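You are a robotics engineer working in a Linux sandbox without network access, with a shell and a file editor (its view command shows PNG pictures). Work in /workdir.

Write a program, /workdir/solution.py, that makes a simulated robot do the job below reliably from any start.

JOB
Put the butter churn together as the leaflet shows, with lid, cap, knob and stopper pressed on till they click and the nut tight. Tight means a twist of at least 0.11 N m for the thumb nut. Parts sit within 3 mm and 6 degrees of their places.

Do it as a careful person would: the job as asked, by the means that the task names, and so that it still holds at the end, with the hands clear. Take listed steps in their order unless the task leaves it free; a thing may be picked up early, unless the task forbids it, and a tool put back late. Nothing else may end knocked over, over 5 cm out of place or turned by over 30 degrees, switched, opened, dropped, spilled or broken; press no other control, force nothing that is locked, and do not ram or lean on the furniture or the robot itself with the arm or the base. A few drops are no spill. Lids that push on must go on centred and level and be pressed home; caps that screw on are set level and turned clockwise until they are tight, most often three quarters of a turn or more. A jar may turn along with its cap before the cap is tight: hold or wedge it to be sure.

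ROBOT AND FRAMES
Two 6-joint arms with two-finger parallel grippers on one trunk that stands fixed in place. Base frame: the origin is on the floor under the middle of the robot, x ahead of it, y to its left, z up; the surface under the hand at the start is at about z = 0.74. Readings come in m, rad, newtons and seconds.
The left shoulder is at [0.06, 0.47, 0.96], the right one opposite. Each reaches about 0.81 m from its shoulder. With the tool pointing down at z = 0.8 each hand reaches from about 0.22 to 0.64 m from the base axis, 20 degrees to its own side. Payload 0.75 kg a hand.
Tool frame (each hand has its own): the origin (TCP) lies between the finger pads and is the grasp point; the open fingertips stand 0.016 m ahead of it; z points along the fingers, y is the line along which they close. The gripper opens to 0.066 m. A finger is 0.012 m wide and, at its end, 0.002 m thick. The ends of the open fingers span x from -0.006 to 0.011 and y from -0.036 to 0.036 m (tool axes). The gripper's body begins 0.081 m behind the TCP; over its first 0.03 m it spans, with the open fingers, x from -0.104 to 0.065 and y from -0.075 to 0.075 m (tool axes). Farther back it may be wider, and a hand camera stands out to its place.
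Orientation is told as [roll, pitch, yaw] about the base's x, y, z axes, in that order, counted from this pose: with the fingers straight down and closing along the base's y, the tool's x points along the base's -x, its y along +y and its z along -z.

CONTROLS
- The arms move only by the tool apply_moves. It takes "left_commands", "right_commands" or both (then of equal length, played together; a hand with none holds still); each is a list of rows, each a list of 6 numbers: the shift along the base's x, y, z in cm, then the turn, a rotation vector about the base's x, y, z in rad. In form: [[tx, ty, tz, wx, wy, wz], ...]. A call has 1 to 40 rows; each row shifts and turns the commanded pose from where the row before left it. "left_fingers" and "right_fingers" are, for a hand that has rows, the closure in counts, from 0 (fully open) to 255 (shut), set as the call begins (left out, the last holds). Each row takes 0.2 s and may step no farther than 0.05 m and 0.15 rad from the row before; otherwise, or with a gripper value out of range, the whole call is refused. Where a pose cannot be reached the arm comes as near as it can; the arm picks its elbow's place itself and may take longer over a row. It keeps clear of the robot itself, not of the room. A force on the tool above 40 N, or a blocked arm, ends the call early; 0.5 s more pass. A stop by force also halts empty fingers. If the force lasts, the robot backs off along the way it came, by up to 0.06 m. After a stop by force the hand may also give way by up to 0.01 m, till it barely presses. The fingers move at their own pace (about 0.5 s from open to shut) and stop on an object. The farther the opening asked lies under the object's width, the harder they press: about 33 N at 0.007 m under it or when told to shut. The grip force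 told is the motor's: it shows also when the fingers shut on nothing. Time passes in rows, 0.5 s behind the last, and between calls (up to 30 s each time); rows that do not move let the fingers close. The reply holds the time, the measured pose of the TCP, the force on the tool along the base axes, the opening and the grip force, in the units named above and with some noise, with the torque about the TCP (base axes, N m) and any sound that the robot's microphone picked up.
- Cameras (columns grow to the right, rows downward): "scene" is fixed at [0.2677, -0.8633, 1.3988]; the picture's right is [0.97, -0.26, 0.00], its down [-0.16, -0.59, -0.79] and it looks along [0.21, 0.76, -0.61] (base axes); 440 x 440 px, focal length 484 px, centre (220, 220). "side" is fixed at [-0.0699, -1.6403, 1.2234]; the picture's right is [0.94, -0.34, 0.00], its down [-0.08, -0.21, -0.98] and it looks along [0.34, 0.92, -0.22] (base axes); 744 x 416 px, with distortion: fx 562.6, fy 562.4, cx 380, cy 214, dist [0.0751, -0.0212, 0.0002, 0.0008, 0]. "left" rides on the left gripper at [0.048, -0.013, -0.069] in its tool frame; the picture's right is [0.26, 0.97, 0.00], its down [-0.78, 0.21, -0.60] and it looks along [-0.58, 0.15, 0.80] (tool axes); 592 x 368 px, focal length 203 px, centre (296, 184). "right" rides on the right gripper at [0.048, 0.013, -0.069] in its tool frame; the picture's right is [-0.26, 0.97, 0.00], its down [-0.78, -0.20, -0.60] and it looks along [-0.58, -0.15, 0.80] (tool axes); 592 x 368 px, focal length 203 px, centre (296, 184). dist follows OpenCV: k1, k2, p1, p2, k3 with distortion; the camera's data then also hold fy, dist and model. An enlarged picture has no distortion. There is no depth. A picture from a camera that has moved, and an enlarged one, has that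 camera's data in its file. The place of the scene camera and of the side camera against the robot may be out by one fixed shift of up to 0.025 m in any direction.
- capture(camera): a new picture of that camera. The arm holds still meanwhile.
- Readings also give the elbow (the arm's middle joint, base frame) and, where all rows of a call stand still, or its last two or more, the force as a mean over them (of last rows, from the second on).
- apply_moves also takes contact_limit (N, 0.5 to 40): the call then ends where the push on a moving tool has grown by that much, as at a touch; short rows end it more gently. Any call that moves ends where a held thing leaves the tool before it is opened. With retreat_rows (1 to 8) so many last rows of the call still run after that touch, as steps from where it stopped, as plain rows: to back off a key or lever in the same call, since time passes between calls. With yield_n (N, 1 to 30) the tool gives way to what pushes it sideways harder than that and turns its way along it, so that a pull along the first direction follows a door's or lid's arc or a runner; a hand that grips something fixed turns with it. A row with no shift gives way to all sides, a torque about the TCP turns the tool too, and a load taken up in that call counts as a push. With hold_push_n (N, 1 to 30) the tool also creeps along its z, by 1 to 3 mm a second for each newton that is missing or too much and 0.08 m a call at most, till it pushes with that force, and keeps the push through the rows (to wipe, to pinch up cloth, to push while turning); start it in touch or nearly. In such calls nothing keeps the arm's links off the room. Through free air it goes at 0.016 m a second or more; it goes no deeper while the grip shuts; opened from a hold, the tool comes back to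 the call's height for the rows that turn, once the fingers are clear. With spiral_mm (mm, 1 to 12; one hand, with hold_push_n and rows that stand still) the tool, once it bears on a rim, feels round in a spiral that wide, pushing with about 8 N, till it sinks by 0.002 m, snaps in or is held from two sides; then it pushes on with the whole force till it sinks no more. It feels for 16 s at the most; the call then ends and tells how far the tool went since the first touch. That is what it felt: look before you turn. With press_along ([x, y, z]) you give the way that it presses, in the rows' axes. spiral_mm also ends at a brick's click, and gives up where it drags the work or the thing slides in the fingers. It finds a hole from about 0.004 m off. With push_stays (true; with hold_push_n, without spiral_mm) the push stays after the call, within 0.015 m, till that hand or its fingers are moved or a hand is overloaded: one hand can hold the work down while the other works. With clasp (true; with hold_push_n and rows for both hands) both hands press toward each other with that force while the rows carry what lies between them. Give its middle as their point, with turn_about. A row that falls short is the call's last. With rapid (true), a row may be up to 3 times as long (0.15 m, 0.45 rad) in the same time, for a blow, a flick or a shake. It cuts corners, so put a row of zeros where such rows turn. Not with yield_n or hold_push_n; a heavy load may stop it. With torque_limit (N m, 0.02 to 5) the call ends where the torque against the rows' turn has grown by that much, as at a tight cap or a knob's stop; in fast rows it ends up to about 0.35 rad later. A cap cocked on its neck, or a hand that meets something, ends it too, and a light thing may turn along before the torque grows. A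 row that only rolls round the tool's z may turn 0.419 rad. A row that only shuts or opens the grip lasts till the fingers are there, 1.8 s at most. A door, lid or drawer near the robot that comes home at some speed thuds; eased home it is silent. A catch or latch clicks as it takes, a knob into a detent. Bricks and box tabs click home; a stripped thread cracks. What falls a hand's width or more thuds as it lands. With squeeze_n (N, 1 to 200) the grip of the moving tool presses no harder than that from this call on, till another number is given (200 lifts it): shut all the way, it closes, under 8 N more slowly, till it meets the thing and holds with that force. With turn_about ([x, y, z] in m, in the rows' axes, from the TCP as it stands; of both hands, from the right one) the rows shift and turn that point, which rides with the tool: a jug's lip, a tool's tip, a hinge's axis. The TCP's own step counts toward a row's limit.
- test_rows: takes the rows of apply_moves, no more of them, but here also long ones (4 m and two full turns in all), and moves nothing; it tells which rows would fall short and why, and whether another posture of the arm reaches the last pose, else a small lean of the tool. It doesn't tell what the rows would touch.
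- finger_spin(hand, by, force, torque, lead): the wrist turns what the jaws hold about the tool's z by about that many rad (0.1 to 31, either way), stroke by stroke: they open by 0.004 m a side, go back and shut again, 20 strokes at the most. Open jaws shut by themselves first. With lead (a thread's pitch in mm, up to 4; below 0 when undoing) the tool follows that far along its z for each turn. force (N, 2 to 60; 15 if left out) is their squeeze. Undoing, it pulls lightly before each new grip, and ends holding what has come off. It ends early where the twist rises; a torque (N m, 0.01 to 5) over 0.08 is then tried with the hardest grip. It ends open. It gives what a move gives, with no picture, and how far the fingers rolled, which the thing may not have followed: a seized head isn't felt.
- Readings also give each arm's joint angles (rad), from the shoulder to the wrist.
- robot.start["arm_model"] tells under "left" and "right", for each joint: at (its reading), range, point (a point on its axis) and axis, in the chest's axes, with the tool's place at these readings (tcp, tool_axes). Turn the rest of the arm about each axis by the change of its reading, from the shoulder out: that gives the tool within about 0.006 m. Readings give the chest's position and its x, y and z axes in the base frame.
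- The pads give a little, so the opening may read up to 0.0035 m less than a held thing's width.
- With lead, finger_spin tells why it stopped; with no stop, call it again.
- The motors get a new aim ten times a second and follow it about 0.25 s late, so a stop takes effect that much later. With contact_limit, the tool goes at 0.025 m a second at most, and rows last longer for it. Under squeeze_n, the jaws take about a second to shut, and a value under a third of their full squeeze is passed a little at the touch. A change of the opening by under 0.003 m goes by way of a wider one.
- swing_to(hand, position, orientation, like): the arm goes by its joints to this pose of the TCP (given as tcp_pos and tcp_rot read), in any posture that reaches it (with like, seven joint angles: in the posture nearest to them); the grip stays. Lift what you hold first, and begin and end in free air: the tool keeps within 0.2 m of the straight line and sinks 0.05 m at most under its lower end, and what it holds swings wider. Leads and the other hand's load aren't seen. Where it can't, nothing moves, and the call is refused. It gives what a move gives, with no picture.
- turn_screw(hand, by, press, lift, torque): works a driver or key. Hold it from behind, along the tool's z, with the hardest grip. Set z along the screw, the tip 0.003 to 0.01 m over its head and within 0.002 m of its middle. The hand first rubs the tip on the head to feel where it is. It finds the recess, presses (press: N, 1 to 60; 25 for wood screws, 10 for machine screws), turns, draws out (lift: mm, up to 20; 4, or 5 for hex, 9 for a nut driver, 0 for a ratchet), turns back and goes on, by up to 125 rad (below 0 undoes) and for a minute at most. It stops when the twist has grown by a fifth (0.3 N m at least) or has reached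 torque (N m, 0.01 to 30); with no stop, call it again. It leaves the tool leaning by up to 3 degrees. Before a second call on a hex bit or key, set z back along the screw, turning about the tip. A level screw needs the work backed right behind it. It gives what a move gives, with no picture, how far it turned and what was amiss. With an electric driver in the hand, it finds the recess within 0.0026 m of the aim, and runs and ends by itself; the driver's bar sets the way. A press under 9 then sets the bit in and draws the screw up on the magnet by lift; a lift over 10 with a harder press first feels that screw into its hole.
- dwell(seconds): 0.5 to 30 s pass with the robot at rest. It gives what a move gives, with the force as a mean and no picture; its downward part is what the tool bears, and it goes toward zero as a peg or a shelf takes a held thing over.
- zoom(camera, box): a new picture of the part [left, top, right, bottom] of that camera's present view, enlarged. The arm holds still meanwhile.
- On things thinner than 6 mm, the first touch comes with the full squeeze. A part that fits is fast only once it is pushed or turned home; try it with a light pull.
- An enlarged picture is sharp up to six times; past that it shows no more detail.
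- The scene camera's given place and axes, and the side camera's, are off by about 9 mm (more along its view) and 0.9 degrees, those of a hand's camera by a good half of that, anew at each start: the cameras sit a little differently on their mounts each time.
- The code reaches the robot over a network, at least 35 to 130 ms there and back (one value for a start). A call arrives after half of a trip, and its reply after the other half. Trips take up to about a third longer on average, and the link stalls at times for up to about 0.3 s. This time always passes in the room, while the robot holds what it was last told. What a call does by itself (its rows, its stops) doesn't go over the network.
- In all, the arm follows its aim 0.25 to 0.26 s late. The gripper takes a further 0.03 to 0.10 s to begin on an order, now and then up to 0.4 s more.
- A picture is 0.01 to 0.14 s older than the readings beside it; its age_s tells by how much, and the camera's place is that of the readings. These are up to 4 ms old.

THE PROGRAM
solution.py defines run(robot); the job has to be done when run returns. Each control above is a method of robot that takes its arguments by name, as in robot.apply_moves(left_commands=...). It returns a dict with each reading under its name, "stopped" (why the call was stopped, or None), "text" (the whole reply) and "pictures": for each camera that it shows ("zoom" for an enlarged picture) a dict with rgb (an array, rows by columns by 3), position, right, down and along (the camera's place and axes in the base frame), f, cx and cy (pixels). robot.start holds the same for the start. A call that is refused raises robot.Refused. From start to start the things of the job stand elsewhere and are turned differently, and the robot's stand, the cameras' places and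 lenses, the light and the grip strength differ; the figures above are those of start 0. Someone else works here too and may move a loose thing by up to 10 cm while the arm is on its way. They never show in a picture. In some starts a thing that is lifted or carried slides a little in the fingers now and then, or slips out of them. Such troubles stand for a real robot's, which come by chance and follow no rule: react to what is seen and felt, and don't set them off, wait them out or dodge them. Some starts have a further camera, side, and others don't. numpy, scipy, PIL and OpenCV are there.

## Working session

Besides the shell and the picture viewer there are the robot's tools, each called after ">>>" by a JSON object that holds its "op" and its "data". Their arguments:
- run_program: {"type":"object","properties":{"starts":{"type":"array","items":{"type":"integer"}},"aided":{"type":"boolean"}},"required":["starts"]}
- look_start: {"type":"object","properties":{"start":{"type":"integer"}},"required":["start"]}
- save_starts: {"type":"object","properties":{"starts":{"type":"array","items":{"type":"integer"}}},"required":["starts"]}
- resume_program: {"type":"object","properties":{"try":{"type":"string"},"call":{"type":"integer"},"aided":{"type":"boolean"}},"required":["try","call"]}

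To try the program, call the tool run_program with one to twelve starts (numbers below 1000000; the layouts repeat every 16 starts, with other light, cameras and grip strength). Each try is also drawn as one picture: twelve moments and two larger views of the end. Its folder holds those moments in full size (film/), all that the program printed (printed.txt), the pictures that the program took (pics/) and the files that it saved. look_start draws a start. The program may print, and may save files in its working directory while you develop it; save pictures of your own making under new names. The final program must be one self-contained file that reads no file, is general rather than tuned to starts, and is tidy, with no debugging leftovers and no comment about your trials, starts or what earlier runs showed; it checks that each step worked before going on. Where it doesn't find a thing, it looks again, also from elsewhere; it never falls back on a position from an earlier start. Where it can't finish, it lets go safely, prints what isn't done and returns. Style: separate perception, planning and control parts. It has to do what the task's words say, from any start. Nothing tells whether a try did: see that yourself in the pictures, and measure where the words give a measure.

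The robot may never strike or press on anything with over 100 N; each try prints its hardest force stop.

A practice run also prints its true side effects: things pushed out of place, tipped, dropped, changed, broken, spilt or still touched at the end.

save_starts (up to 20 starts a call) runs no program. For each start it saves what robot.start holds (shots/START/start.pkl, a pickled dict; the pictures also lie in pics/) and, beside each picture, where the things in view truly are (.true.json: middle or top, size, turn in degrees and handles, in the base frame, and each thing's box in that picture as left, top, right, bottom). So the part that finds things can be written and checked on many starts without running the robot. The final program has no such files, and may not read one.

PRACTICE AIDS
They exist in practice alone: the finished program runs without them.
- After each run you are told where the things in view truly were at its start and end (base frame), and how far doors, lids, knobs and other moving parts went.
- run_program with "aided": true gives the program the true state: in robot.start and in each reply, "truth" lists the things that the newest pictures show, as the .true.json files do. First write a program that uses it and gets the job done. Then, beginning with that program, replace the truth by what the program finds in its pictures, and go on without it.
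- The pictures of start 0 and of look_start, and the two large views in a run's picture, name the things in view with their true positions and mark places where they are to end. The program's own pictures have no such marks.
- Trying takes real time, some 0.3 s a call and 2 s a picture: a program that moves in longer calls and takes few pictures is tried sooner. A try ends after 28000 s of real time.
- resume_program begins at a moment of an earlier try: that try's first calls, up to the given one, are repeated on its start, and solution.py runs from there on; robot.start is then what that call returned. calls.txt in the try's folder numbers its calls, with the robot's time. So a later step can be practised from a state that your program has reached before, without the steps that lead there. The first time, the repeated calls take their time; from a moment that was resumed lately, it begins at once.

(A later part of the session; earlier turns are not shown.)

>>> {"op": "run_program", "data": {"starts": [1,2,3,4,5,6,7,8,9,10,11,12], "aided": true}}

```text
start 1: the program ran to its end; ended at 180 s after 119 calls; force stops 8, the hardest at 40 N; side effects: churn base is still touched; picture: runs/037_start1/film.png
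truly, at the start (base frame, m): churn jar middle [0.62, -0.094, 0.805], turned -51.0 degrees; churn paddle middle [0.465, -0.033, 0.814], turned 102.0 degrees; small gear middle [0.471, -0.328, 0.753], turned 141.0 degrees; crank wheel middle [0.661, -0.487, 0.771], turned -104.0 degrees; churn lid middle [0.44, 0.326, 0.777], turned 58.0 degrees; shaft cap middle [0.607, -0.574, 0.754], turned 29.0 degrees; thumb nut middle [0.42, -0.29, 0.751], turned -47.0 degrees; crank knob middle [0.658, -0.207, 0.756], turned 104.0 degrees; filler stopper middle [0.642, -0.347, 0.759], turned 122.0 degrees; parts board middle [0.536, 0.21, 0.753], turned -92.0 degrees
truly, at the end (base frame, m): churn jar middle [0.547, -0.082, 0.917], turned -57.0 degrees; churn paddle middle [0.465, -0.034, 0.814], turned 101.0 degrees; small gear middle [0.471, -0.328, 0.753], turned 141.0 degrees; crank wheel middle [0.661, -0.487, 0.771], turned -104.0 degrees; churn lid middle [0.44, 0.326, 0.777], turned 58.0 degrees; shaft cap middle [0.607, -0.574, 0.754], turned 29.0 degrees; thumb nut middle [0.42, -0.29, 0.751], turned -47.0 degrees; crank knob middle [0.658, -0.207, 0.756], turned 104.0 degrees; filler stopper middle [0.642, -0.347, 0.759], turned 122.0 degrees; leaflet middle [0.813, -0.051, 0.873], turned -91.0 degrees; parts board middle [0.536, 0.21, 0.753], turned -92.0 degrees; parts board middle [0.555, -0.455, 0.744], turned -93.0 degrees; red tape gun middle [0.441, 0.777, 0.769], turned 10.0 degrees
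stopped: stopped in row 5 (right hand): the force on the tool passed its limit at 40 N (the readings are from after the stop); the commanded pose is now the measured one
not done: jar, paddle, lid, gear, cap, wheel, nut, knob, stopper

start 2: the program ran to its end; ended at 305 s after 189 calls; force stops 0; side effects: none; picture: runs/037_start2/film.png
truly, at the start (base frame, m): churn jar middle [0.478, -0.152, 0.805], turned 96.0 degrees; churn paddle middle [0.625, -0.029, 0.814], turned 91.0 degrees; small gear middle [0.569, -0.163, 0.745], turned 171.0 degrees; crank wheel middle [0.631, -0.504, 0.771], turned -131.0 degrees; churn lid middle [0.492, 0.31, 0.777], turned 45.0 degrees; shaft cap middle [0.527, -0.529, 0.754], turned 119.0 degrees; thumb nut middle [0.484, -0.46, 0.754], turned -9.0 degrees; crank knob middle [0.788, -0.417, 0.756], turned -24.0 degrees; filler stopper middle [0.42, -0.397, 0.759], turned -57.0 degrees; parts board middle [0.557, -0.481, 0.744], turned -84.0 degrees; parts board middle [0.534, 0.222, 0.753], turned -106.0 degrees
truly, at the end (base frame, m): churn jar middle [0.283, 0.006, 0.805], turned 116.0 degrees; churn paddle middle [0.358, -0.36, 0.77], turned 122.0 degrees; small gear middle [0.569, -0.163, 0.745], turned 171.0 degrees; crank wheel middle [0.631, -0.504, 0.771], turned -131.0 degrees; churn lid middle [0.492, 0.31, 0.777], turned 45.0 degrees; shaft cap middle [0.527, -0.529, 0.754], turned 119.0 degrees; thumb nut middle [0.484, -0.46, 0.754], turned -9.0 degrees; crank knob middle [0.788, -0.417, 0.756], turned -24.0 degrees; filler stopper middle [0.42, -0.397, 0.759], turned -57.0 degrees; parts board middle [0.557, -0.481, 0.744], turned -84.0 degrees; red tape gun middle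 [0.441, 0.777, 0.769], turned 10.0 degrees
stopped: the jar is not where it was
not done: paddle, lid, gear, cap, wheel, nut, knob, stopper

start 3: the program ran to its end; ended at 1290 s after 762 calls; force stops 0; side effects: none; picture: runs/037_start3/film.png
truly, at the start (base frame, m): churn jar middle [0.397, 0.076, 0.805], turned 124.0 degrees; churn paddle middle [0.642, 0.29, 0.822], turned 9.0 degrees; small gear middle [0.561, -0.293, 0.753], turned 34.0 degrees; crank wheel middle [0.711, -0.268, 0.771], turned -158.0 degrees; churn lid middle [0.463, 0.386, 0.777], turned -175.0 degrees; shaft cap middle [0.642, -0.16, 0.754], turned -116.0 degrees; thumb nut middle [0.565, -0.147, 0.754], turned -143.0 degrees; crank knob middle [0.641, 0.087, 0.756], turned 166.0 degrees; filler stopper middle [0.586, -0.361, 0.759], turned 24.0 degrees; checked cloth middle [0.387, -0.745, 0.754]; muslin middle [0.575, -0.717, 0.755]; parts board middle [0.539, 0.411, 0.753], turned -81.0 degrees
truly, at the end (base frame, m): churn jar middle [0.287, -0.002, 0.805], turned 114.0 degrees; churn paddle middle [0.287, -0.002, 0.822], turned -44.0 degrees; small gear middle [0.287, -0.002, 0.883], turned 46.0 degrees; crank wheel middle [0.259, 0.008, 0.901], turned 50.0 degrees; churn lid middle [0.287, -0.002, 0.891], turned -178.0 degrees; shaft cap middle [0.287, -0.002, 0.895], turned 51.0 degrees; thumb nut middle [0.249, -0.004, 0.915], turned -95.0 degrees; crank knob middle [0.281, 0.035, 0.923], turned -24.0 degrees; filler stopper middle [0.321, -0.001, 0.889], turned 11.0 degrees; parts board middle [0.539, 0.411, 0.753], turned -81.0 degrees; checked cloth middle [0.387, -0.745, 0.754]
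the churn is put together

start 4: the program ran to its end; ended at 199 s after 155 calls; force stops 0; side effects: none; picture: runs/037_start4/film.png
truly, at the start (base frame, m): churn jar middle [0.438, -0.094, 0.805], turned 179.0 degrees; churn paddle middle [0.615, 0.005, 0.814], turned 43.0 degrees; small gear middle [0.587, -0.335, 0.753], turned -98.0 degrees; crank wheel middle [0.742, -0.347, 0.763], turned -171.0 degrees; churn lid middle [0.48, 0.356, 0.777], turned -36.0 degrees; shaft cap middle [0.566, -0.117, 0.746], turned -109.0 degrees; thumb nut middle [0.409, -0.221, 0.754], turned 61.0 degrees; crank knob middle [0.622, -0.123, 0.756], turned -123.0 degrees; filler stopper middle [0.452, -0.373, 0.759], turned -175.0 degrees; parts board middle [0.539, -0.356, 0.744], turned -98.0 degrees; parts board middle [0.556, 0.277, 0.753], turned -94.0 degrees
truly, at the end (base frame, m): churn jar middle [0.293, -0.011, 0.805], turned -164.0 degrees; churn paddle middle [0.547, 0.072, 0.767], turned -94.0 degrees; small gear middle [0.587, -0.335, 0.753], turned -98.0 degrees; crank wheel middle [0.742, -0.347, 0.763], turned -171.0 degrees; churn lid middle [0.48, 0.356, 0.777], turned -36.0 degrees; shaft cap middle [0.566, -0.117, 0.746], turned -109.0 degrees; thumb nut middle [0.409, -0.221, 0.754], turned 61.0 degrees; crank knob middle [0.622, -0.123, 0.756], turned -123.0 degrees; filler stopper middle [0.452, -0.373, 0.759], turned -175.0 degrees; parts board middle [0.539, -0.356, 0.744], turned -98.0 degrees; parts board middle [0.556, 0.277, 0.753], turned -94.0 degrees
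stopped: the left hand cannot take the paddle
not done: paddle, lid, gear, cap, wheel, nut, knob, stopper

start 5: the program ran to its end; ended at 988 s after 631 calls; force stops 0; side effects: none; picture: runs/037_start5/film.png
truly, at the start (base frame, m): churn jar middle [0.4, -0.065, 0.805], turned 91.0 degrees; churn paddle middle [0.506, 0.089, 0.814], turned 30.0 degrees; small gear middle [0.643, -0.385, 0.753], turned 85.0 degrees; crank wheel middle [0.435, -0.434, 0.771], turned -58.0 degrees; churn lid middle [0.516, 0.373, 0.777], turned -101.0 degrees; shaft cap middle [0.441, -0.338, 0.754], turned 63.0 degrees; thumb nut middle [0.642, -0.492, 0.754], turned -78.0 degrees; crank knob middle [0.6, -0.003, 0.756], turned 149.0 degrees; filler stopper middle [0.695, -0.327, 0.759], turned -175.0 degrees; parts board middle [0.559, -0.371, 0.744], turned -86.0 degrees
truly, at the end (base frame, m): churn jar middle [0.283, -0.004, 0.805], turned 106.0 degrees; churn paddle middle [0.283, -0.004, 0.822], turned 6.0 degrees; small gear middle [0.283, -0.005, 0.883], turned 96.0 degrees; crank wheel middle [0.254, 0.005, 0.901], turned 60.0 degrees; churn lid middle [0.283, -0.004, 0.891], turned -173.0 degrees; shaft cap middle [0.283, -0.005, 0.895], turned 102.0 degrees; thumb nut middle [0.246, -0.009, 0.915], turned 14.0 degrees; crank knob middle [0.271, 0.035, 0.924], turned -46.0 degrees; filler stopper middle [0.317, 0.0, 0.889], turned 15.0 degrees; parts board middle [0.559, -0.372, 0.744], turned -86.0 degrees; parts board middle [0.567, 0.295, 0.753], turned -90.0 degrees
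the churn is put together

start 6: the program ran to its end; ended at 168 s after 103 calls; force stops 10, the hardest at 40 N; side effects: churn base is still touched; picture: runs/037_start6/film.png
truly, at the start (base frame, m): churn jar middle [0.572, -0.01, 0.805], turned -92.0 degrees; churn paddle middle [0.587, 0.163, 0.822], turned -116.0 degrees; small gear middle [0.462, 0.017, 0.745], turned 86.0 degrees; crank wheel middle [0.537, -0.386, 0.771], turned -161.0 degrees; churn lid middle [0.512, 0.284, 0.777], turned 75.0 degrees; shaft cap middle [0.368, -0.457, 0.746], turned -175.0 degrees; thumb nut middle [0.541, -0.165, 0.754], turned 0.0 degrees; crank knob middle [0.504, -0.128, 0.756], turned 160.0 degrees; filler stopper middle [0.622, -0.417, 0.759], turned -58.0 degrees; parts board middle [0.572, -0.287, 0.744], turned -90.0 degrees; parts board middle [0.56, 0.298, 0.753], turned -90.0 degrees
truly, at the end (base frame, m): churn jar middle [0.528, -0.008, 0.861], turned -93.0 degrees; churn paddle middle [0.587, 0.163, 0.822], turned -116.0 degrees; small gear middle [0.462, 0.017, 0.745], turned 86.0 degrees; crank wheel middle [0.537, -0.386, 0.771], turned -161.0 degrees; churn lid middle [0.512, 0.284, 0.777], turned 75.0 degrees; shaft cap middle [0.368, -0.457, 0.746], turned -175.0 degrees; thumb nut middle [0.541, -0.165, 0.754], turned 0.0 degrees; crank knob middle [0.504, -0.128, 0.756], turned 160.0 degrees; filler stopper middle [0.622, -0.417, 0.759], turned -58.0 degrees; leaflet middle [0.822, 0.018, 0.873], turned -90.0 degrees; parts board middle [0.56, 0.298, 0.753], turned -90.0 degrees; parts board middle [0.572, -0.287, 0.744], turned -90.0 degrees
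stopped: stopped in row 6 (right hand): the force on the tool passed its limit at 40 N (the readings are from after the stop); the commanded pose is now the measured one
not done: jar, paddle, lid, gear, cap, wheel, nut, knob, stopper

start 7: the program ran to its end; ended at 961 s after 602 calls; force stops 1, the hardest at 40 N; side effects: churn lid is still touched; picture: runs/037_start7/film.png
truly, at the start (base frame, m): churn jar middle [0.607, 0.099, 0.805], turned 126.0 degrees; churn paddle middle [0.53, 0.265, 0.822], turned -121.0 degrees; small gear middle [0.545, -0.136, 0.753], turned 2.0 degrees; crank wheel middle [0.646, -0.333, 0.771], turned 23.0 degrees; churn lid middle [0.653, 0.424, 0.777], turned -90.0 degrees; shaft cap middle [0.385, -0.019, 0.746], turned 31.0 degrees; thumb nut middle [0.532, -0.304, 0.754], turned 154.0 degrees; crank knob middle [0.435, -0.094, 0.764], turned -74.0 degrees; filler stopper middle [0.572, -0.385, 0.752], turned -3.0 degrees; parts board middle [0.536, -0.225, 0.744], turned -78.0 degrees
truly, at the end (base frame, m): churn jar middle [0.312, 0.485, 0.938], turned 45.0 degrees; churn paddle middle [0.303, 0.485, 0.953], turned 162.0 degrees; small gear middle [0.271, 0.485, 1.004], turned -19.0 degrees; crank wheel middle [0.244, 0.511, 1.01], turned 39.0 degrees; churn lid middle [0.268, 0.484, 1.012], turned 146.0 degrees; shaft cap middle [0.265, 0.484, 1.015], turned -143.0 degrees; thumb nut middle [0.226, 0.503, 1.017], turned 55.0 degrees; crank knob middle [0.435, -0.094, 0.764], turned -74.0 degrees; filler stopper middle [0.572, -0.385, 0.752], turned -3.0 degrees; parts board middle [0.572, 0.373, 0.753], turned -90.0 degrees
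stopped: the nut is not where it was
not done: nut, knob, stopper

start 8: the program ran to its end; ended at 420 s after 302 calls; force stops 0; side effects: churn wheel is still touched; picture: runs/037_start8/film.png
truly, at the start (base frame, m): churn jar middle [0.429, 0.103, 0.805], turned -63.0 degrees; churn paddle middle [0.57, 0.241, 0.822], turned -3.0 degrees; small gear middle [0.557, -0.203, 0.753], turned 137.0 degrees; crank wheel middle [0.746, -0.21, 0.766], turned 42.0 degrees; churn lid middle [0.601, 0.376, 0.777], turned 110.0 degrees; shaft cap middle [0.532, -0.272, 0.754], turned -166.0 degrees; thumb nut middle [0.451, -0.297, 0.754], turned 45.0 degrees; crank knob middle [0.563, 0.079, 0.756], turned -148.0 degrees; filler stopper middle [0.59, -0.355, 0.759], turned 17.0 degrees; parts board middle [0.572, -0.237, 0.744], turned -90.0 degrees; parts board middle [0.566, 0.354, 0.753], turned -89.0 degrees
truly, at the end (base frame, m): churn jar middle [0.292, -0.003, 0.805], turned -95.0 degrees; churn paddle middle [0.292, -0.003, 0.822], turned -45.0 degrees; small gear middle [0.292, -0.004, 0.883], turned 135.0 degrees; crank wheel middle [0.746, -0.211, 0.997], turned 39.0 degrees; churn lid middle [0.292, -0.004, 0.892], turned -180.0 degrees; shaft cap middle [0.292, -0.004, 0.895], turned -137.0 degrees; thumb nut middle [0.451, -0.297, 0.754], turned 45.0 degrees; crank knob middle [0.563, 0.079, 0.756], turned -148.0 degrees; filler stopper middle [0.59, -0.355, 0.759], turned 17.0 degrees; parts board middle [0.572, -0.237, 0.744], turned -90.0 degrees; leaflet middle [0.822, 0.068, 0.873], turned -90.0 degrees; parts board middle [0.566, 0.355, 0.753], turned -89.0 degrees
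stopped: the right hand has no room there
not done: wheel, nut, knob, stopper

start 9: the program ran to its end; ended at 1077 s after 697 calls; force stops 0; side effects: none; picture: runs/037_start9/film.png
truly, at the start (base frame, m): churn jar middle [0.491, 0.114, 0.805], turned -38.0 degrees; churn paddle middle [0.59, 0.279, 0.822], turned -155.0 degrees; small gear middle [0.679, 0.17, 0.745], turned 120.0 degrees; crank wheel middle [0.612, -0.336, 0.771], turned -129.0 degrees; churn lid middle [0.604, 0.442, 0.777], turned -37.0 degrees; shaft cap middle [0.399, -0.016, 0.746], turned -150.0 degrees; thumb nut middle [0.609, -0.211, 0.754], turned -110.0 degrees; crank knob middle [0.527, -0.217, 0.764], turned -120.0 degrees; filler stopper middle [0.41, -0.309, 0.759], turned -4.0 degrees; parts board middle [0.551, -0.234, 0.744], turned -92.0 degrees
truly, at the end (base frame, m): churn jar middle [0.282, 0.041, 0.805], turned -68.0 degrees; churn paddle middle [0.281, 0.041, 0.822], turned 162.0 degrees; small gear middle [0.282, 0.042, 0.883], turned -108.0 degrees; crank wheel middle [0.255, 0.03, 0.901], turned -44.0 degrees; churn lid middle [0.282, 0.041, 0.891], turned -180.0 degrees; shaft cap middle [0.282, 0.041, 0.895], turned 153.0 degrees; thumb nut middle [0.244, 0.041, 0.915], turned -10.0 degrees; crank knob middle [0.28, 0.006, 0.923], turned -87.0 degrees; filler stopper middle [0.3, -0.249, 0.751], turned 11.0 degrees; parts board middle [0.539, 0.406, 0.753], turned -99.0 degrees; checked cloth middle [0.387, -0.745, 0.754]
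stopped: the right hand has no room there
not done: stopper

start 10: the program ran to its end; ended at 371 s after 181 calls; force stops 1, the hardest at 40 N; side effects: none; picture: runs/037_start10/film.png
truly, at the start (base frame, m): churn jar middle [0.5, 0.012, 0.805], turned -163.0 degrees; churn paddle middle [0.663, -0.073, 0.814], turned 122.0 degrees; small gear middle [0.611, -0.354, 0.753], turned -53.0 degrees; crank wheel middle [0.451, -0.476, 0.771], turned 164.0 degrees; churn lid middle [0.496, 0.22, 0.777], turned 105.0 degrees; shaft cap middle [0.732, -0.41, 0.754], turned -107.0 degrees; thumb nut middle [0.578, -0.217, 0.754], turned 12.0 degrees; crank knob middle [0.518, -0.222, 0.764], turned 87.0 degrees; filler stopper middle [0.552, -0.408, 0.759], turned 166.0 degrees; parts board middle [0.609, -0.363, 0.744], turned -94.0 degrees
truly, at the end (base frame, m): churn jar middle [0.291, -0.003, 0.805], turned 156.0 degrees; churn paddle middle [0.355, -0.166, 0.767], turned -13.0 degrees; small gear middle [0.611, -0.354, 0.753], turned -53.0 degrees; crank wheel middle [0.451, -0.476, 0.771], turned 164.0 degrees; churn lid middle [0.496, 0.22, 0.777], turned 105.0 degrees; shaft cap middle [0.732, -0.41, 0.754], turned -107.0 degrees; thumb nut middle [0.578, -0.217, 0.754], turned 12.0 degrees; crank knob middle [0.518, -0.222, 0.764], turned 87.0 degrees; filler stopper middle [0.552, -0.408, 0.759], turned 166.0 degrees; parts board middle [0.609, -0.363, 0.744], turned -94.0 degrees
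while drawing back: stopped in row 4 (right hand): the force on the tool passed its limit at 40 N (the readings are from after the stop) (hand on the other arm); the commanded pose is now the measured one
stopped: the jar is not where it was
not done: paddle, lid, gear, cap, wheel, nut, knob, stopper

start 11: the program ran to its end; ended at 950 s after 603 calls; force stops 0; side effects: none; picture: runs/037_start11/film.png
truly, at the start (base frame, m): churn jar middle [0.397, -0.079, 0.805], turned -15.0 degrees; churn paddle middle [0.447, 0.072, 0.814], turned -37.0 degrees; small gear middle [0.639, -0.443, 0.753], turned -93.0 degrees; crank wheel middle [0.539, -0.476, 0.771], turned 8.0 degrees; churn lid middle [0.415, 0.362, 0.777], turned 139.0 degrees; shaft cap middle [0.567, -0.303, 0.754], turned -68.0 degrees; thumb nut middle [0.426, -0.357, 0.754], turned 32.0 degrees; crank knob middle [0.561, 0.085, 0.756], turned 167.0 degrees; filler stopper middle [0.733, -0.383, 0.752], turned -144.0 degrees; parts board middle [0.572, -0.337, 0.744], turned -90.0 degrees; parts board middle [0.537, 0.3, 0.753], turned -91.0 degrees
truly, at the end (base frame, m): churn jar middle [0.286, 0.002, 0.805], turned 1.0 degrees; churn paddle middle [0.286, 0.002, 0.822], turned -55.0 degrees; small gear middle [0.287, 0.002, 0.883], turned -55.0 degrees; crank wheel middle [0.257, 0.013, 0.902], turned 58.0 degrees; churn lid middle [0.287, 0.002, 0.892], turned -177.0 degrees; shaft cap middle [0.286, 0.002, 0.895], turned -33.0 degrees; thumb nut middle [0.249, 0.0, 0.916], turned 111.0 degrees; crank knob middle [0.302, 0.253, 0.756], turned -1.0 degrees; filler stopper middle [0.733, -0.383, 0.752], turned -144.0 degrees; parts board middle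 [0.537, 0.3, 0.753], turned -91.0 degrees; parts board middle [0.572, -0.337, 0.744], turned -90.0 degrees
stopped: the wheel has shifted
not done: knob, stopper

start 12: the program ran to its end; ended at 164 s after 105 calls; force stops 11, the hardest at 40 N; side effects: churn base is still touched; picture: runs/037_start12/film.png
truly, at the start (base frame, m): churn jar middle [0.504, 0.036, 0.805], turned -143.0 degrees; churn paddle middle [0.586, 0.393, 0.822], turned 170.0 degrees; small gear middle [0.463, -0.389, 0.753], turned -38.0 degrees; crank wheel middle [0.567, -0.54, 0.765], turned -55.0 degrees; churn lid middle [0.442, 0.372, 0.777], turned 112.0 degrees; shaft cap middle [0.635, -0.129, 0.746], turned 125.0 degrees; thumb nut middle [0.682, -0.42, 0.754], turned -143.0 degrees; crank knob middle [0.447, -0.099, 0.756], turned 84.0 degrees; filler stopper middle [0.601, -0.329, 0.759], turned -166.0 degrees; parts board middle [0.543, 0.299, 0.753], turned -96.0 degrees; parts board middle [0.553, -0.361, 0.744], turned -86.0 degrees
truly, at the end (base frame, m): churn jar middle [0.432, 0.043, 0.814], turned 159.0 degrees; churn paddle middle [0.586, 0.393, 0.822], turned 170.0 degrees; small gear middle [0.463, -0.389, 0.753], turned -38.0 degrees; crank wheel middle [0.567, -0.54, 0.765], turned -55.0 degrees; churn lid middle [0.442, 0.372, 0.777], turned 112.0 degrees; shaft cap middle [0.635, -0.129, 0.746], turned 125.0 degrees; thumb nut middle [0.682, -0.42, 0.754], turned -143.0 degrees; crank knob middle [0.447, -0.099, 0.756], turned 84.0 degrees; filler stopper middle [0.601, -0.329, 0.759], turned -166.0 degrees; parts board middle [0.543, 0.299, 0.753], turned -96.0 degrees; leaflet middle [0.828, -0.027, 0.873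], turned -91.0 degrees; parts board middle [0.553, -0.361, 0.744], turned -86.0 degrees
stopped: stopped in row 5 (left hand): the force on the tool passed its limit at 40 N (the readings are from after the stop); the commanded pose is now the measured one
while drawing back: stopped in row 2 (left hand): the force on the tool passed its limit at 40 N (the readings are from after the stop); the commanded pose is now the measured one
not done: jar, paddle, lid, gear, cap, wheel, nut, knob, stopper
```

```bash
cd /workdir; cp -r src src_037; for s in 1 6 12; do echo "#### $s"; sed -n '/=====/,$p' runs/037_start$s/log.txt | cut -c1-230 | head -50; done
```

```text
#### 1
[55 82s] ===== jar
[58 89s] sight jar 0.19 0.75 n276 td0.07 [650.3 -99.1 741.3] tilt 7.8 yaw 0.3 v3
[58 89s] SETBACK the jar is not where it was
[58 89s]    truth jar [0.62, -0.094, 0.805] -51.0 tilt 0 [0.74, 0.87]
[58 89s]    truth paddle [0.465, -0.033, 0.814] 102.0 tilt 0 [0.74, 0.888]
[58 89s]    truth gear [0.471, -0.328, 0.753] 141.0 tilt 0 [0.748, 0.757]
[58 89s]    truth wheel [0.661, -0.487, 0.771] -104.0 tilt 0 [0.748, 0.794]
[58 89s]    truth lid [0.44, 0.326, 0.777] 58.0 tilt 0 [0.748, 0.805]
[58 89s]    truth cap [0.607, -0.574, 0.754] 29.0 tilt 0 [0.748, 0.761]
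[58 89s]    truth nut [0.42, -0.29, 0.751] -47.0 tilt 23 [0.738, 0.763]
[58 89s]    truth knob [0.658, -0.207, 0.756] 104.0 tilt 0 [0.74, 0.772]
[58 89s]    truth stopper [0.642, -0.347, 0.759] 122.0 tilt 0 [0.748, 0.77]
[58 89s]    truth gun [0.441, 0.777, 0.769] 10.0 tilt 0 [0.74, 0.798]
[58 89s]    truth leaflet [0.813, -0.051, 0.873] -91.0 tilt 0 [0.74, 1.005]
[63 98s] scout jar 0.69 0.58 m0.55 n689 [626.3 -92.  745.7] tilt 1.7 yaw 0.7 err[7 0 6] T0 cpu 7
[66 102s] closer jar 0.68 0.54 m0.53 n740 [624.3 -89.8 746.1] tilt 2.1 yaw 0.7 err[5 2 6] T0 v4
[69 106s] sight jar 0.53 0.50 n161 td0.11 [611.1 -85.  737. ] tilt 3.4 yaw 0.8 v5
[74 109s] sight jar 0.11 0.75 n556 td0.05 [635.5 -91.2 741.1] tilt 4.2 yaw 0.7 v8
[74 109s] SETBACK the jar is not where it was
[74 109s]    truth jar [0.565, -0.058, 0.805] -52.0 tilt 0 [0.74, 0.87]
[74 109s]    truth paddle [0.465, -0.033, 0.814] 102.0 tilt 0 [0.74, 0.888]
[74 109s]    truth gear [0.471, -0.328, 0.753] 141.0 tilt 0 [0.748, 0.757]
[74 109s]    truth wheel [0.661, -0.487, 0.771] -104.0 tilt 0 [0.748, 0.794]
[74 109s]    truth lid [0.44, 0.326, 0.777] 58.0 tilt 0 [0.748, 0.805]
[74 109s]    truth cap [0.607, -0.574, 0.754] 29.0 tilt 0 [0.748, 0.761]
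[74 109s]    truth nut [0.42, -0.29, 0.751] -47.0 tilt 23 [0.738, 0.763]
[74 109s]    truth knob [0.658, -0.207, 0.756] 104.0 tilt 0 [0.74, 0.772]
[74 109s]    truth stopper [0.642, -0.347, 0.759] 122.0 tilt 0 [0.748, 0.77]
[74 109s]    truth gun [0.441, 0.777, 0.769] 10.0 tilt 0 [0.74, 0.798]
[74 109s]    truth leaflet [0.813, -0.051, 0.873] -91.0 tilt 0 [0.74, 1.005]
[79 118s] scout jar 0.69 0.52 m0.53 n702 [580.2 -68.9 745.6] tilt 1.7 yaw -0.9 err[14 -9  6] T0 cpu 10
[82 121s] closer jar 0.73 0.58 m0.58 n738 [576.8 -68.8 745.6] tilt 1.7 yaw -0.9 err[11 -9  6] T0 v9
[85 125s] sight jar 0.68 1.00 n397 td0.02 [563.6 -65.6 738.6] tilt 1.9 yaw -1.0 v10
[89 128s] sight jar 0.71 0.55 n536 td0.02 [564.9 -60.6 739.7] tilt 0.4 yaw -1.0 v12
[91 132s] sight jar 0.73 0.52 n508 td0.02 [564.9 -59.5 739.6] tilt 0.1 yaw -1.0 v13
[91 132s]   miss [-1.76  0.24 -1.09] 0.2
[93 136s]   gripped 0.0034 21.7 [ 51.1 -53.9 116.6] tilt 155.1 yaw -89.7 [ 0.61  0.86  0.93  0.41  1.14 -1.06]
[95 138s]   load 0.70 0.57 [ 52.9 -50.7 115.6] tilt 155.3 yaw -89.1 0.0037 v14
[95 138s] route lacks 0.0073
[96 141s]   > apply_moves stopped in row 4 (right hand): the force on the tool passed its limit at 40 N (the readings are from after the stop); the commanded pose is now the measured one HEARD None
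[96 141s] SETBACK stopped in row 4 (right hand): the force on the tool passed its limit at 40 N (the readings are from after the stop); the commanded pose is now the measured one
[96 141s]    truth jar [0.551, -0.076, 0.808] -55.0 tilt 3 [0.739, 0.877]
[96 141s]    truth paddle [0.465, -0.033, 0.814] 102.0 tilt 0 [0.74, 0.888]
[96 141s]    truth gear [0.471, -0.328, 0.753] 141.0 tilt 0 [0.748, 0.757]
[96 141s]    truth wheel [0.661, -0.487, 0.771] -104.0 tilt 0 [0.748, 0.794]
[96 141s]    truth lid [0.44, 0.326, 0.777] 58.0 tilt 0 [0.748, 0.805]
[96 141s]    truth cap [0.607, -0.574, 0.754] 29.0 tilt 0 [0.748, 0.761]
[96 141s]    truth nut [0.42, -0.29, 0.751] -47.0 tilt 23 [0.738, 0.763]
[96 141s]    truth knob [0.658, -0.207, 0.756] 104.0 tilt 0 [0.74, 0.772]
[96 141s]    truth stopper [0.642, -0.347, 0.759] 122.0 tilt 0 [0.748, 0.77]
#### 6
[56 86s] ===== jar
[60 102s] sight jar 0.56 0.50 n282 td0.02 [575.9  -5.6 740.2] tilt 1.2 yaw -0.4 v3
[65 105s] sight jar 0.68 0.88 n521 td0.02 [570.5  -6.8 739.6] tilt 0.3 yaw -0.4 v6
[67 108s] sight jar 0.66 0.70 n519 td0.02 [570.8  -5.7 740.4] tilt 0.5 yaw -0.4 v7
[67 108s]   miss [ 2.85 -0.44  0.29] 0.8
[69 111s]   gripped 0.0055 30.7 [ 64.2 -51.8 106.4] tilt 144.8 yaw -112.5 [ 0.75  0.87  0.98  0.26  0.71 -0.48]
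[71 113s]   load 0.67 0.70 [ 67.9 -50.4 105.1] tilt 147.7 yaw -113.0 0.0055 v8
[72 116s]   > apply_moves stopped in row 9 (right hand): the force on the tool passed its limit at 40 N (the readings are from after the stop); the commanded pose is now the measured one HEARD None
[72 116s] SETBACK stopped in row 9 (right hand): the force on the tool passed its limit at 40 N (the readings are from after the stop); the commanded pose is now the measured one
[72 116s]    truth jar [0.553, -0.021, 0.831] -101.0 tilt 8 [0.756, 0.906]
[72 116s]    truth paddle [0.587, 0.163, 0.822] -116.0 tilt 0 [0.748, 0.896]
[72 116s]    truth gear [0.462, 0.017, 0.745] 86.0 tilt 0 [0.74, 0.749]
[72 116s]    truth wheel [0.537, -0.386, 0.771] -161.0 tilt 0 [0.748, 0.794]
[72 116s]    truth lid [0.512, 0.284, 0.777] 75.0 tilt 0 [0.748, 0.805]
[72 116s]    truth cap [0.368, -0.457, 0.746] -175.0 tilt 0 [0.74, 0.753]
[72 116s]    truth nut [0.541, -0.165, 0.754] 0.0 tilt 0 [0.748, 0.76]
[72 116s]    truth knob [0.504, -0.128, 0.756] 160.0 tilt 0 [0.74, 0.772]
[72 116s]    truth stopper [0.622, -0.417, 0.759] -58.0 tilt 0 [0.748, 0.77]
[72 116s]    truth leaflet [0.822, 0.018, 0.873] -90.0 tilt 0 [0.74, 1.005]
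[76 123s]   > apply_moves stopped in row 5 (right hand): the force on the tool passed its limit at 40 N (the readings are from after the stop); the commanded pose is now the measured one HEARD None
[76 123s] SETBACK stopped in row 5 (right hand): the force on the tool passed its limit at 40 N (the readings are from after the stop); the commanded pose is now the measured one
[76 123s]    truth jar [0.554, -0.007, 0.893] -101.0 tilt 8 [0.818, 0.968]
[76 123s]    truth paddle [0.587, 0.163, 0.822] -116.0 tilt 0 [0.748, 0.896]
[76 123s]    truth gear [0.462, 0.017, 0.745] 86.0 tilt 0 [0.74, 0.749]
[76 123s]    truth wheel [0.537, -0.386, 0.771] -161.0 tilt 0 [0.748, 0.794]
[76 123s]    truth lid [0.512, 0.284, 0.777] 75.0 tilt 0 [0.748, 0.805]
[76 123s]    truth cap [0.368, -0.457, 0.746] -175.0 tilt 0 [0.74, 0.753]
[76 123s]    truth nut [0.541, -0.165, 0.754] 0.0 tilt 0 [0.748, 0.76]
[76 123s]    truth knob [0.504, -0.128, 0.756] 160.0 tilt 0 [0.74, 0.772]
[76 123s]    truth stopper [0.622, -0.417, 0.759] -58.0 tilt 0 [0.748, 0.77]
[76 123s]    truth leaflet [0.822, 0.018, 0.873] -90.0 tilt 0 [0.74, 1.005]
[81 130s]   > apply_moves stopped in row 2 (right hand): the force on the tool passed its limit at 40 N (the readings are from after the stop); the commanded pose is now the measured one HEARD None
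[81 130s] SETBACK stopped in row 2 (right hand): the force on the tool passed its limit at 40 N (the readings are from after the stop); the commanded pose is now the measured one
[81 130s]    truth jar [0.553, -0.009, 0.886] -102.0 tilt 8 [0.812, 0.96]
[81 130s]    truth paddle [0.587, 0.163, 0.822] -116.0 tilt 0 [0.748, 0.896]
[81 130s]    truth gear [0.462, 0.017, 0.745] 86.0 tilt 0 [0.74, 0.749]
[81 130s]    truth wheel [0.537, -0.386, 0.771] -161.0 tilt 0 [0.748, 0.794]
[81 130s]    truth lid [0.512, 0.284, 0.777] 75.0 tilt 0 [0.748, 0.805]
[81 130s]    truth cap [0.368, -0.457, 0.746] -175.0 tilt 0 [0.74, 0.753]
[81 130s]    truth nut [0.541, -0.165, 0.754] 0.0 tilt 0 [0.748, 0.76]
[81 130s]    truth knob [0.504, -0.128, 0.756] 160.0 tilt 0 [0.74, 0.772]
[81 130s]    truth stopper [0.622, -0.417, 0.759] -58.0 tilt 0 [0.748, 0.77]
[81 130s]    truth leaflet [0.822, 0.018, 0.873] -90.0 tilt 0 [0.74, 1.005]
[84 135s]   > apply_moves stopped in row 5 (right hand): the force on the tool passed its limit at 40 N (the readings are from after the stop); the commanded pose is now the measured one HEARD None
[84 135s] SETBACK stopped in row 5 (right hand): the force on the tool passed its limit at 40 N (the readings are from after the stop); the commanded pose is now the measured one
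[84 135s]    truth jar [0.55, -0.01, 0.875] -102.0 tilt 8 [0.8, 0.949]
[84 135s]    truth paddle [0.587, 0.163, 0.822] -116.0 tilt 0 [0.748, 0.896]
[84 135s]    truth gear [0.462, 0.017, 0.745] 86.0 tilt 0 [0.74, 0.749]
[84 135s]    truth wheel [0.537, -0.386, 0.771] -161.0 tilt 0 [0.748, 0.794]
[84 135s]    truth lid [0.512, 0.284, 0.777] 75.0 tilt 0 [0.748, 0.805]
#### 12
[59 86s] ===== jar
[63 99s] sight jar 0.83 1.00 n629 td0.02 [507.5  28.  740.7] tilt 1.9 yaw 0.8 v5
[66 102s] sight jar 0.83 1.00 n630 td0.02 [503.2  30.6 739.2] tilt 0.0 yaw 0.8 v6
[68 105s] sight jar 0.83 0.97 n584 td0.02 [502.8  30.4 739.7] tilt 0.1 yaw 0.8 v7
[68 105s]   miss [ 0.6  -1.16 -3.01] 0.6
[70 108s]   gripped 0.0033 27.8 [  2.3 -51.5 127.5] tilt 179.4 yaw -135.3 [-0.78  0.87  0.86  0.    1.39 -1.57]
[72 110s]   load 0.80 1.00 [  3.8 -52.8 124. ] tilt 179.7 yaw -135.3 0.0033 v8
[73 113s]   > apply_moves stopped in row 8 (left hand): the force on the tool passed its limit at 40 N (the readings are from after the stop); the commanded pose is now the measured one HEARD None
[73 113s] SETBACK stopped in row 8 (left hand): the force on the tool passed its limit at 40 N (the readings are from after the stop); the commanded pose is now the measured one
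[73 113s]    truth jar [0.444, 0.015, 0.808] -171.0 tilt 3 [0.739, 0.877]
[73 113s]    truth paddle [0.586, 0.393, 0.822] 170.0 tilt 0 [0.748, 0.896]
[73 113s]    truth gear [0.463, -0.389, 0.753] -38.0 tilt 0 [0.748, 0.757]
[73 113s]    truth wheel [0.567, -0.54, 0.765] -55.0 tilt 12 [0.733, 0.798]
[73 113s]    truth lid [0.442, 0.372, 0.777] 112.0 tilt 0 [0.748, 0.805]
[73 113s]    truth cap [0.635, -0.129, 0.746] 125.0 tilt 0 [0.74, 0.753]
[73 113s]    truth nut [0.682, -0.42, 0.754] -143.0 tilt 0 [0.748, 0.76]
[73 113s]    truth knob [0.447, -0.099, 0.756] 84.0 tilt 0 [0.74, 0.772]
[73 113s]    truth stopper [0.601, -0.329, 0.759] -166.0 tilt 0 [0.748, 0.77]
[73 113s]    truth leaflet [0.828, -0.027, 0.873] -91.0 tilt 0 [0.74, 1.005]
[77 120s]   > apply_moves stopped in row 6 (left hand): the force on the tool passed its limit at 40 N (the readings are from after the stop); the commanded pose is now the measured one HEARD None
[77 120s] SETBACK stopped in row 6 (left hand): the force on the tool passed its limit at 40 N (the readings are from after the stop); the commanded pose is now the measured one
[77 120s]    truth jar [0.433, 0.006, 0.853] 178.0 tilt 3 [0.784, 0.922]
[77 120s]    truth paddle [0.586, 0.393, 0.822] 170.0 tilt 0 [0.748, 0.896]
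[77 120s]    truth gear [0.463, -0.389, 0.753] -38.0 tilt 0 [0.748, 0.757]
[77 120s]    truth wheel [0.567, -0.54, 0.765] -55.0 tilt 12 [0.733, 0.798]
[77 120s]    truth lid [0.442, 0.372, 0.777] 112.0 tilt 0 [0.748, 0.805]
[77 120s]    truth cap [0.635, -0.129, 0.746] 125.0 tilt 0 [0.74, 0.753]
[77 120s]    truth nut [0.682, -0.42, 0.754] -143.0 tilt 0 [0.748, 0.76]
[77 120s]    truth knob [0.447, -0.099, 0.756] 84.0 tilt 0 [0.74, 0.772]
[77 120s]    truth stopper [0.601, -0.329, 0.759] -166.0 tilt 0 [0.748, 0.77]
[77 120s]    truth leaflet [0.828, -0.027, 0.873] -91.0 tilt 0 [0.74, 1.005]
[81 127s]   > apply_moves stopped in row 4 (left hand): the force on the tool passed its limit at 40 N (the readings are from after the stop); the commanded pose is now the measured one HEARD None
[81 127s] SETBACK stopped in row 4 (left hand): the force on the tool passed its limit at 40 N (the readings are from after the stop); the commanded pose is now the measured one
[81 127s]    truth jar [0.428, 0.008, 0.886] 175.0 tilt 3 [0.817, 0.955]
[81 127s]    truth paddle [0.586, 0.393, 0.822] 170.0 tilt 0 [0.748, 0.896]
[81 127s]    truth gear [0.463, -0.389, 0.753] -38.0 tilt 0 [0.748, 0.757]
[81 127s]    truth wheel [0.567, -0.54, 0.765] -55.0 tilt 12 [0.733, 0.798]
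[81 127s]    truth lid [0.442, 0.372, 0.777] 112.0 tilt 0 [0.748, 0.805]
[81 127s]    truth cap [0.635, -0.129, 0.746] 125.0 tilt 0 [0.74, 0.753]
[81 127s]    truth nut [0.682, -0.42, 0.754] -143.0 tilt 0 [0.748, 0.76]
[81 127s]    truth knob [0.447, -0.099, 0.756] 84.0 tilt 0 [0.74, 0.772]
[81 127s]    truth stopper [0.601, -0.329, 0.759] -166.0 tilt 0 [0.748, 0.77]
[81 127s]    truth leaflet [0.828, -0.027, 0.873] -91.0 tilt 0 [0.74, 1.005]
[85 134s]   > apply_moves stopped in row 9 (left hand): the force on the tool passed its limit at 40 N (the readings are from after the stop); the commanded pose is now the measured one HEARD None
[85 134s] SETBACK stopped in row 9 (left hand): the force on the tool passed its limit at 40 N (the readings are from after the stop); the commanded pose is now the measured one
[85 134s]    truth jar [0.445, 0.019, 0.905] 171.0 tilt 3 [0.836, 0.974]
[85 134s]    truth paddle [0.586, 0.393, 0.822] 170.0 tilt 0 [0.748, 0.896]
[85 134s]    truth gear [0.463, -0.389, 0.753] -38.0 tilt 0 [0.748, 0.757]
[85 134s]    truth wheel [0.567, -0.54, 0.765] -55.0 tilt 12 [0.733, 0.798]
[85 134s]    truth lid [0.442, 0.372, 0.777] 112.0 tilt 0 [0.748, 0.805]
```

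View /workdir/runs/037_start12/film.png

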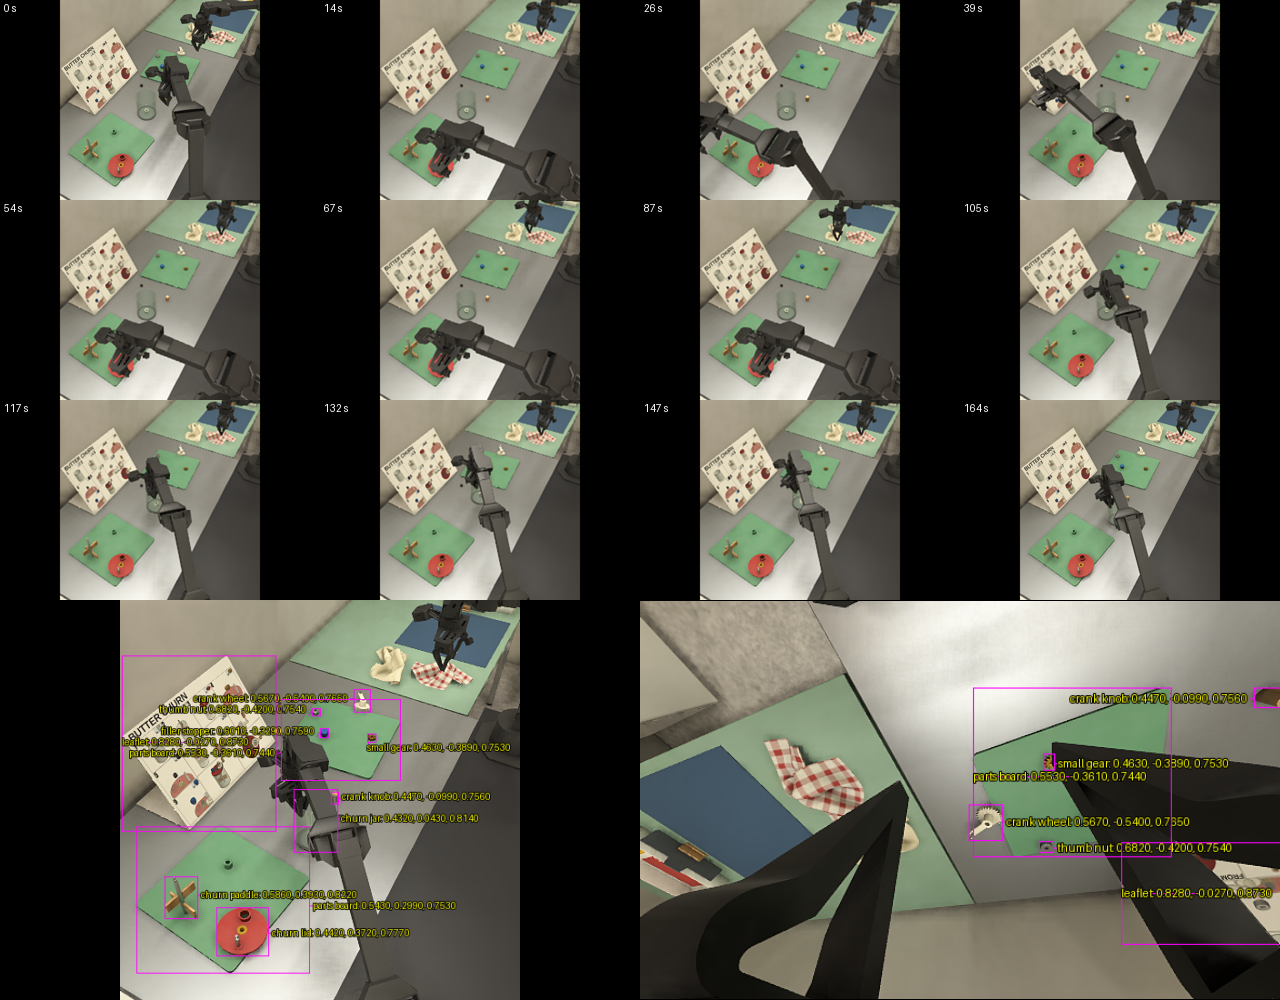

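```bash
cd /workdir; ls runs/037_start12 | head -30; sed -n '68,82p' runs/037_start12/calls.txt | cut -c1-900
```

```text
calls.txt
ck_survey.pkl
film
film.png
log.txt
pics
printed.txt
s022.jpg
s022.pkl
s024.jpg
s024.pkl
s026.jpg
s026.pkl
s028.jpg
s028.pkl
s030.jpg
s030.pkl
s032.jpg
s032.pkl
s034.jpg
s034.pkl
s036.jpg
s036.pkl
s038.jpg
s038.pkl
s041.jpg
s041.pkl
s043.jpg
s043.pkl
s045.jpg
68 104.7 s zoom
69 106.3 s apply_moves
70 108.1 s apply_moves
71 110.1 s apply_moves
72 110.2 s zoom
73 112.6 s apply_moves
74 114.0 s apply_moves
75 116.6 s apply_moves
76 118.0 s apply_moves
77 120.0 s apply_moves
78 121.4 s apply_moves
79 124.0 s apply_moves
80 125.4 s apply_moves
81 126.7 s apply_moves
82 128.2 s apply_moves
```

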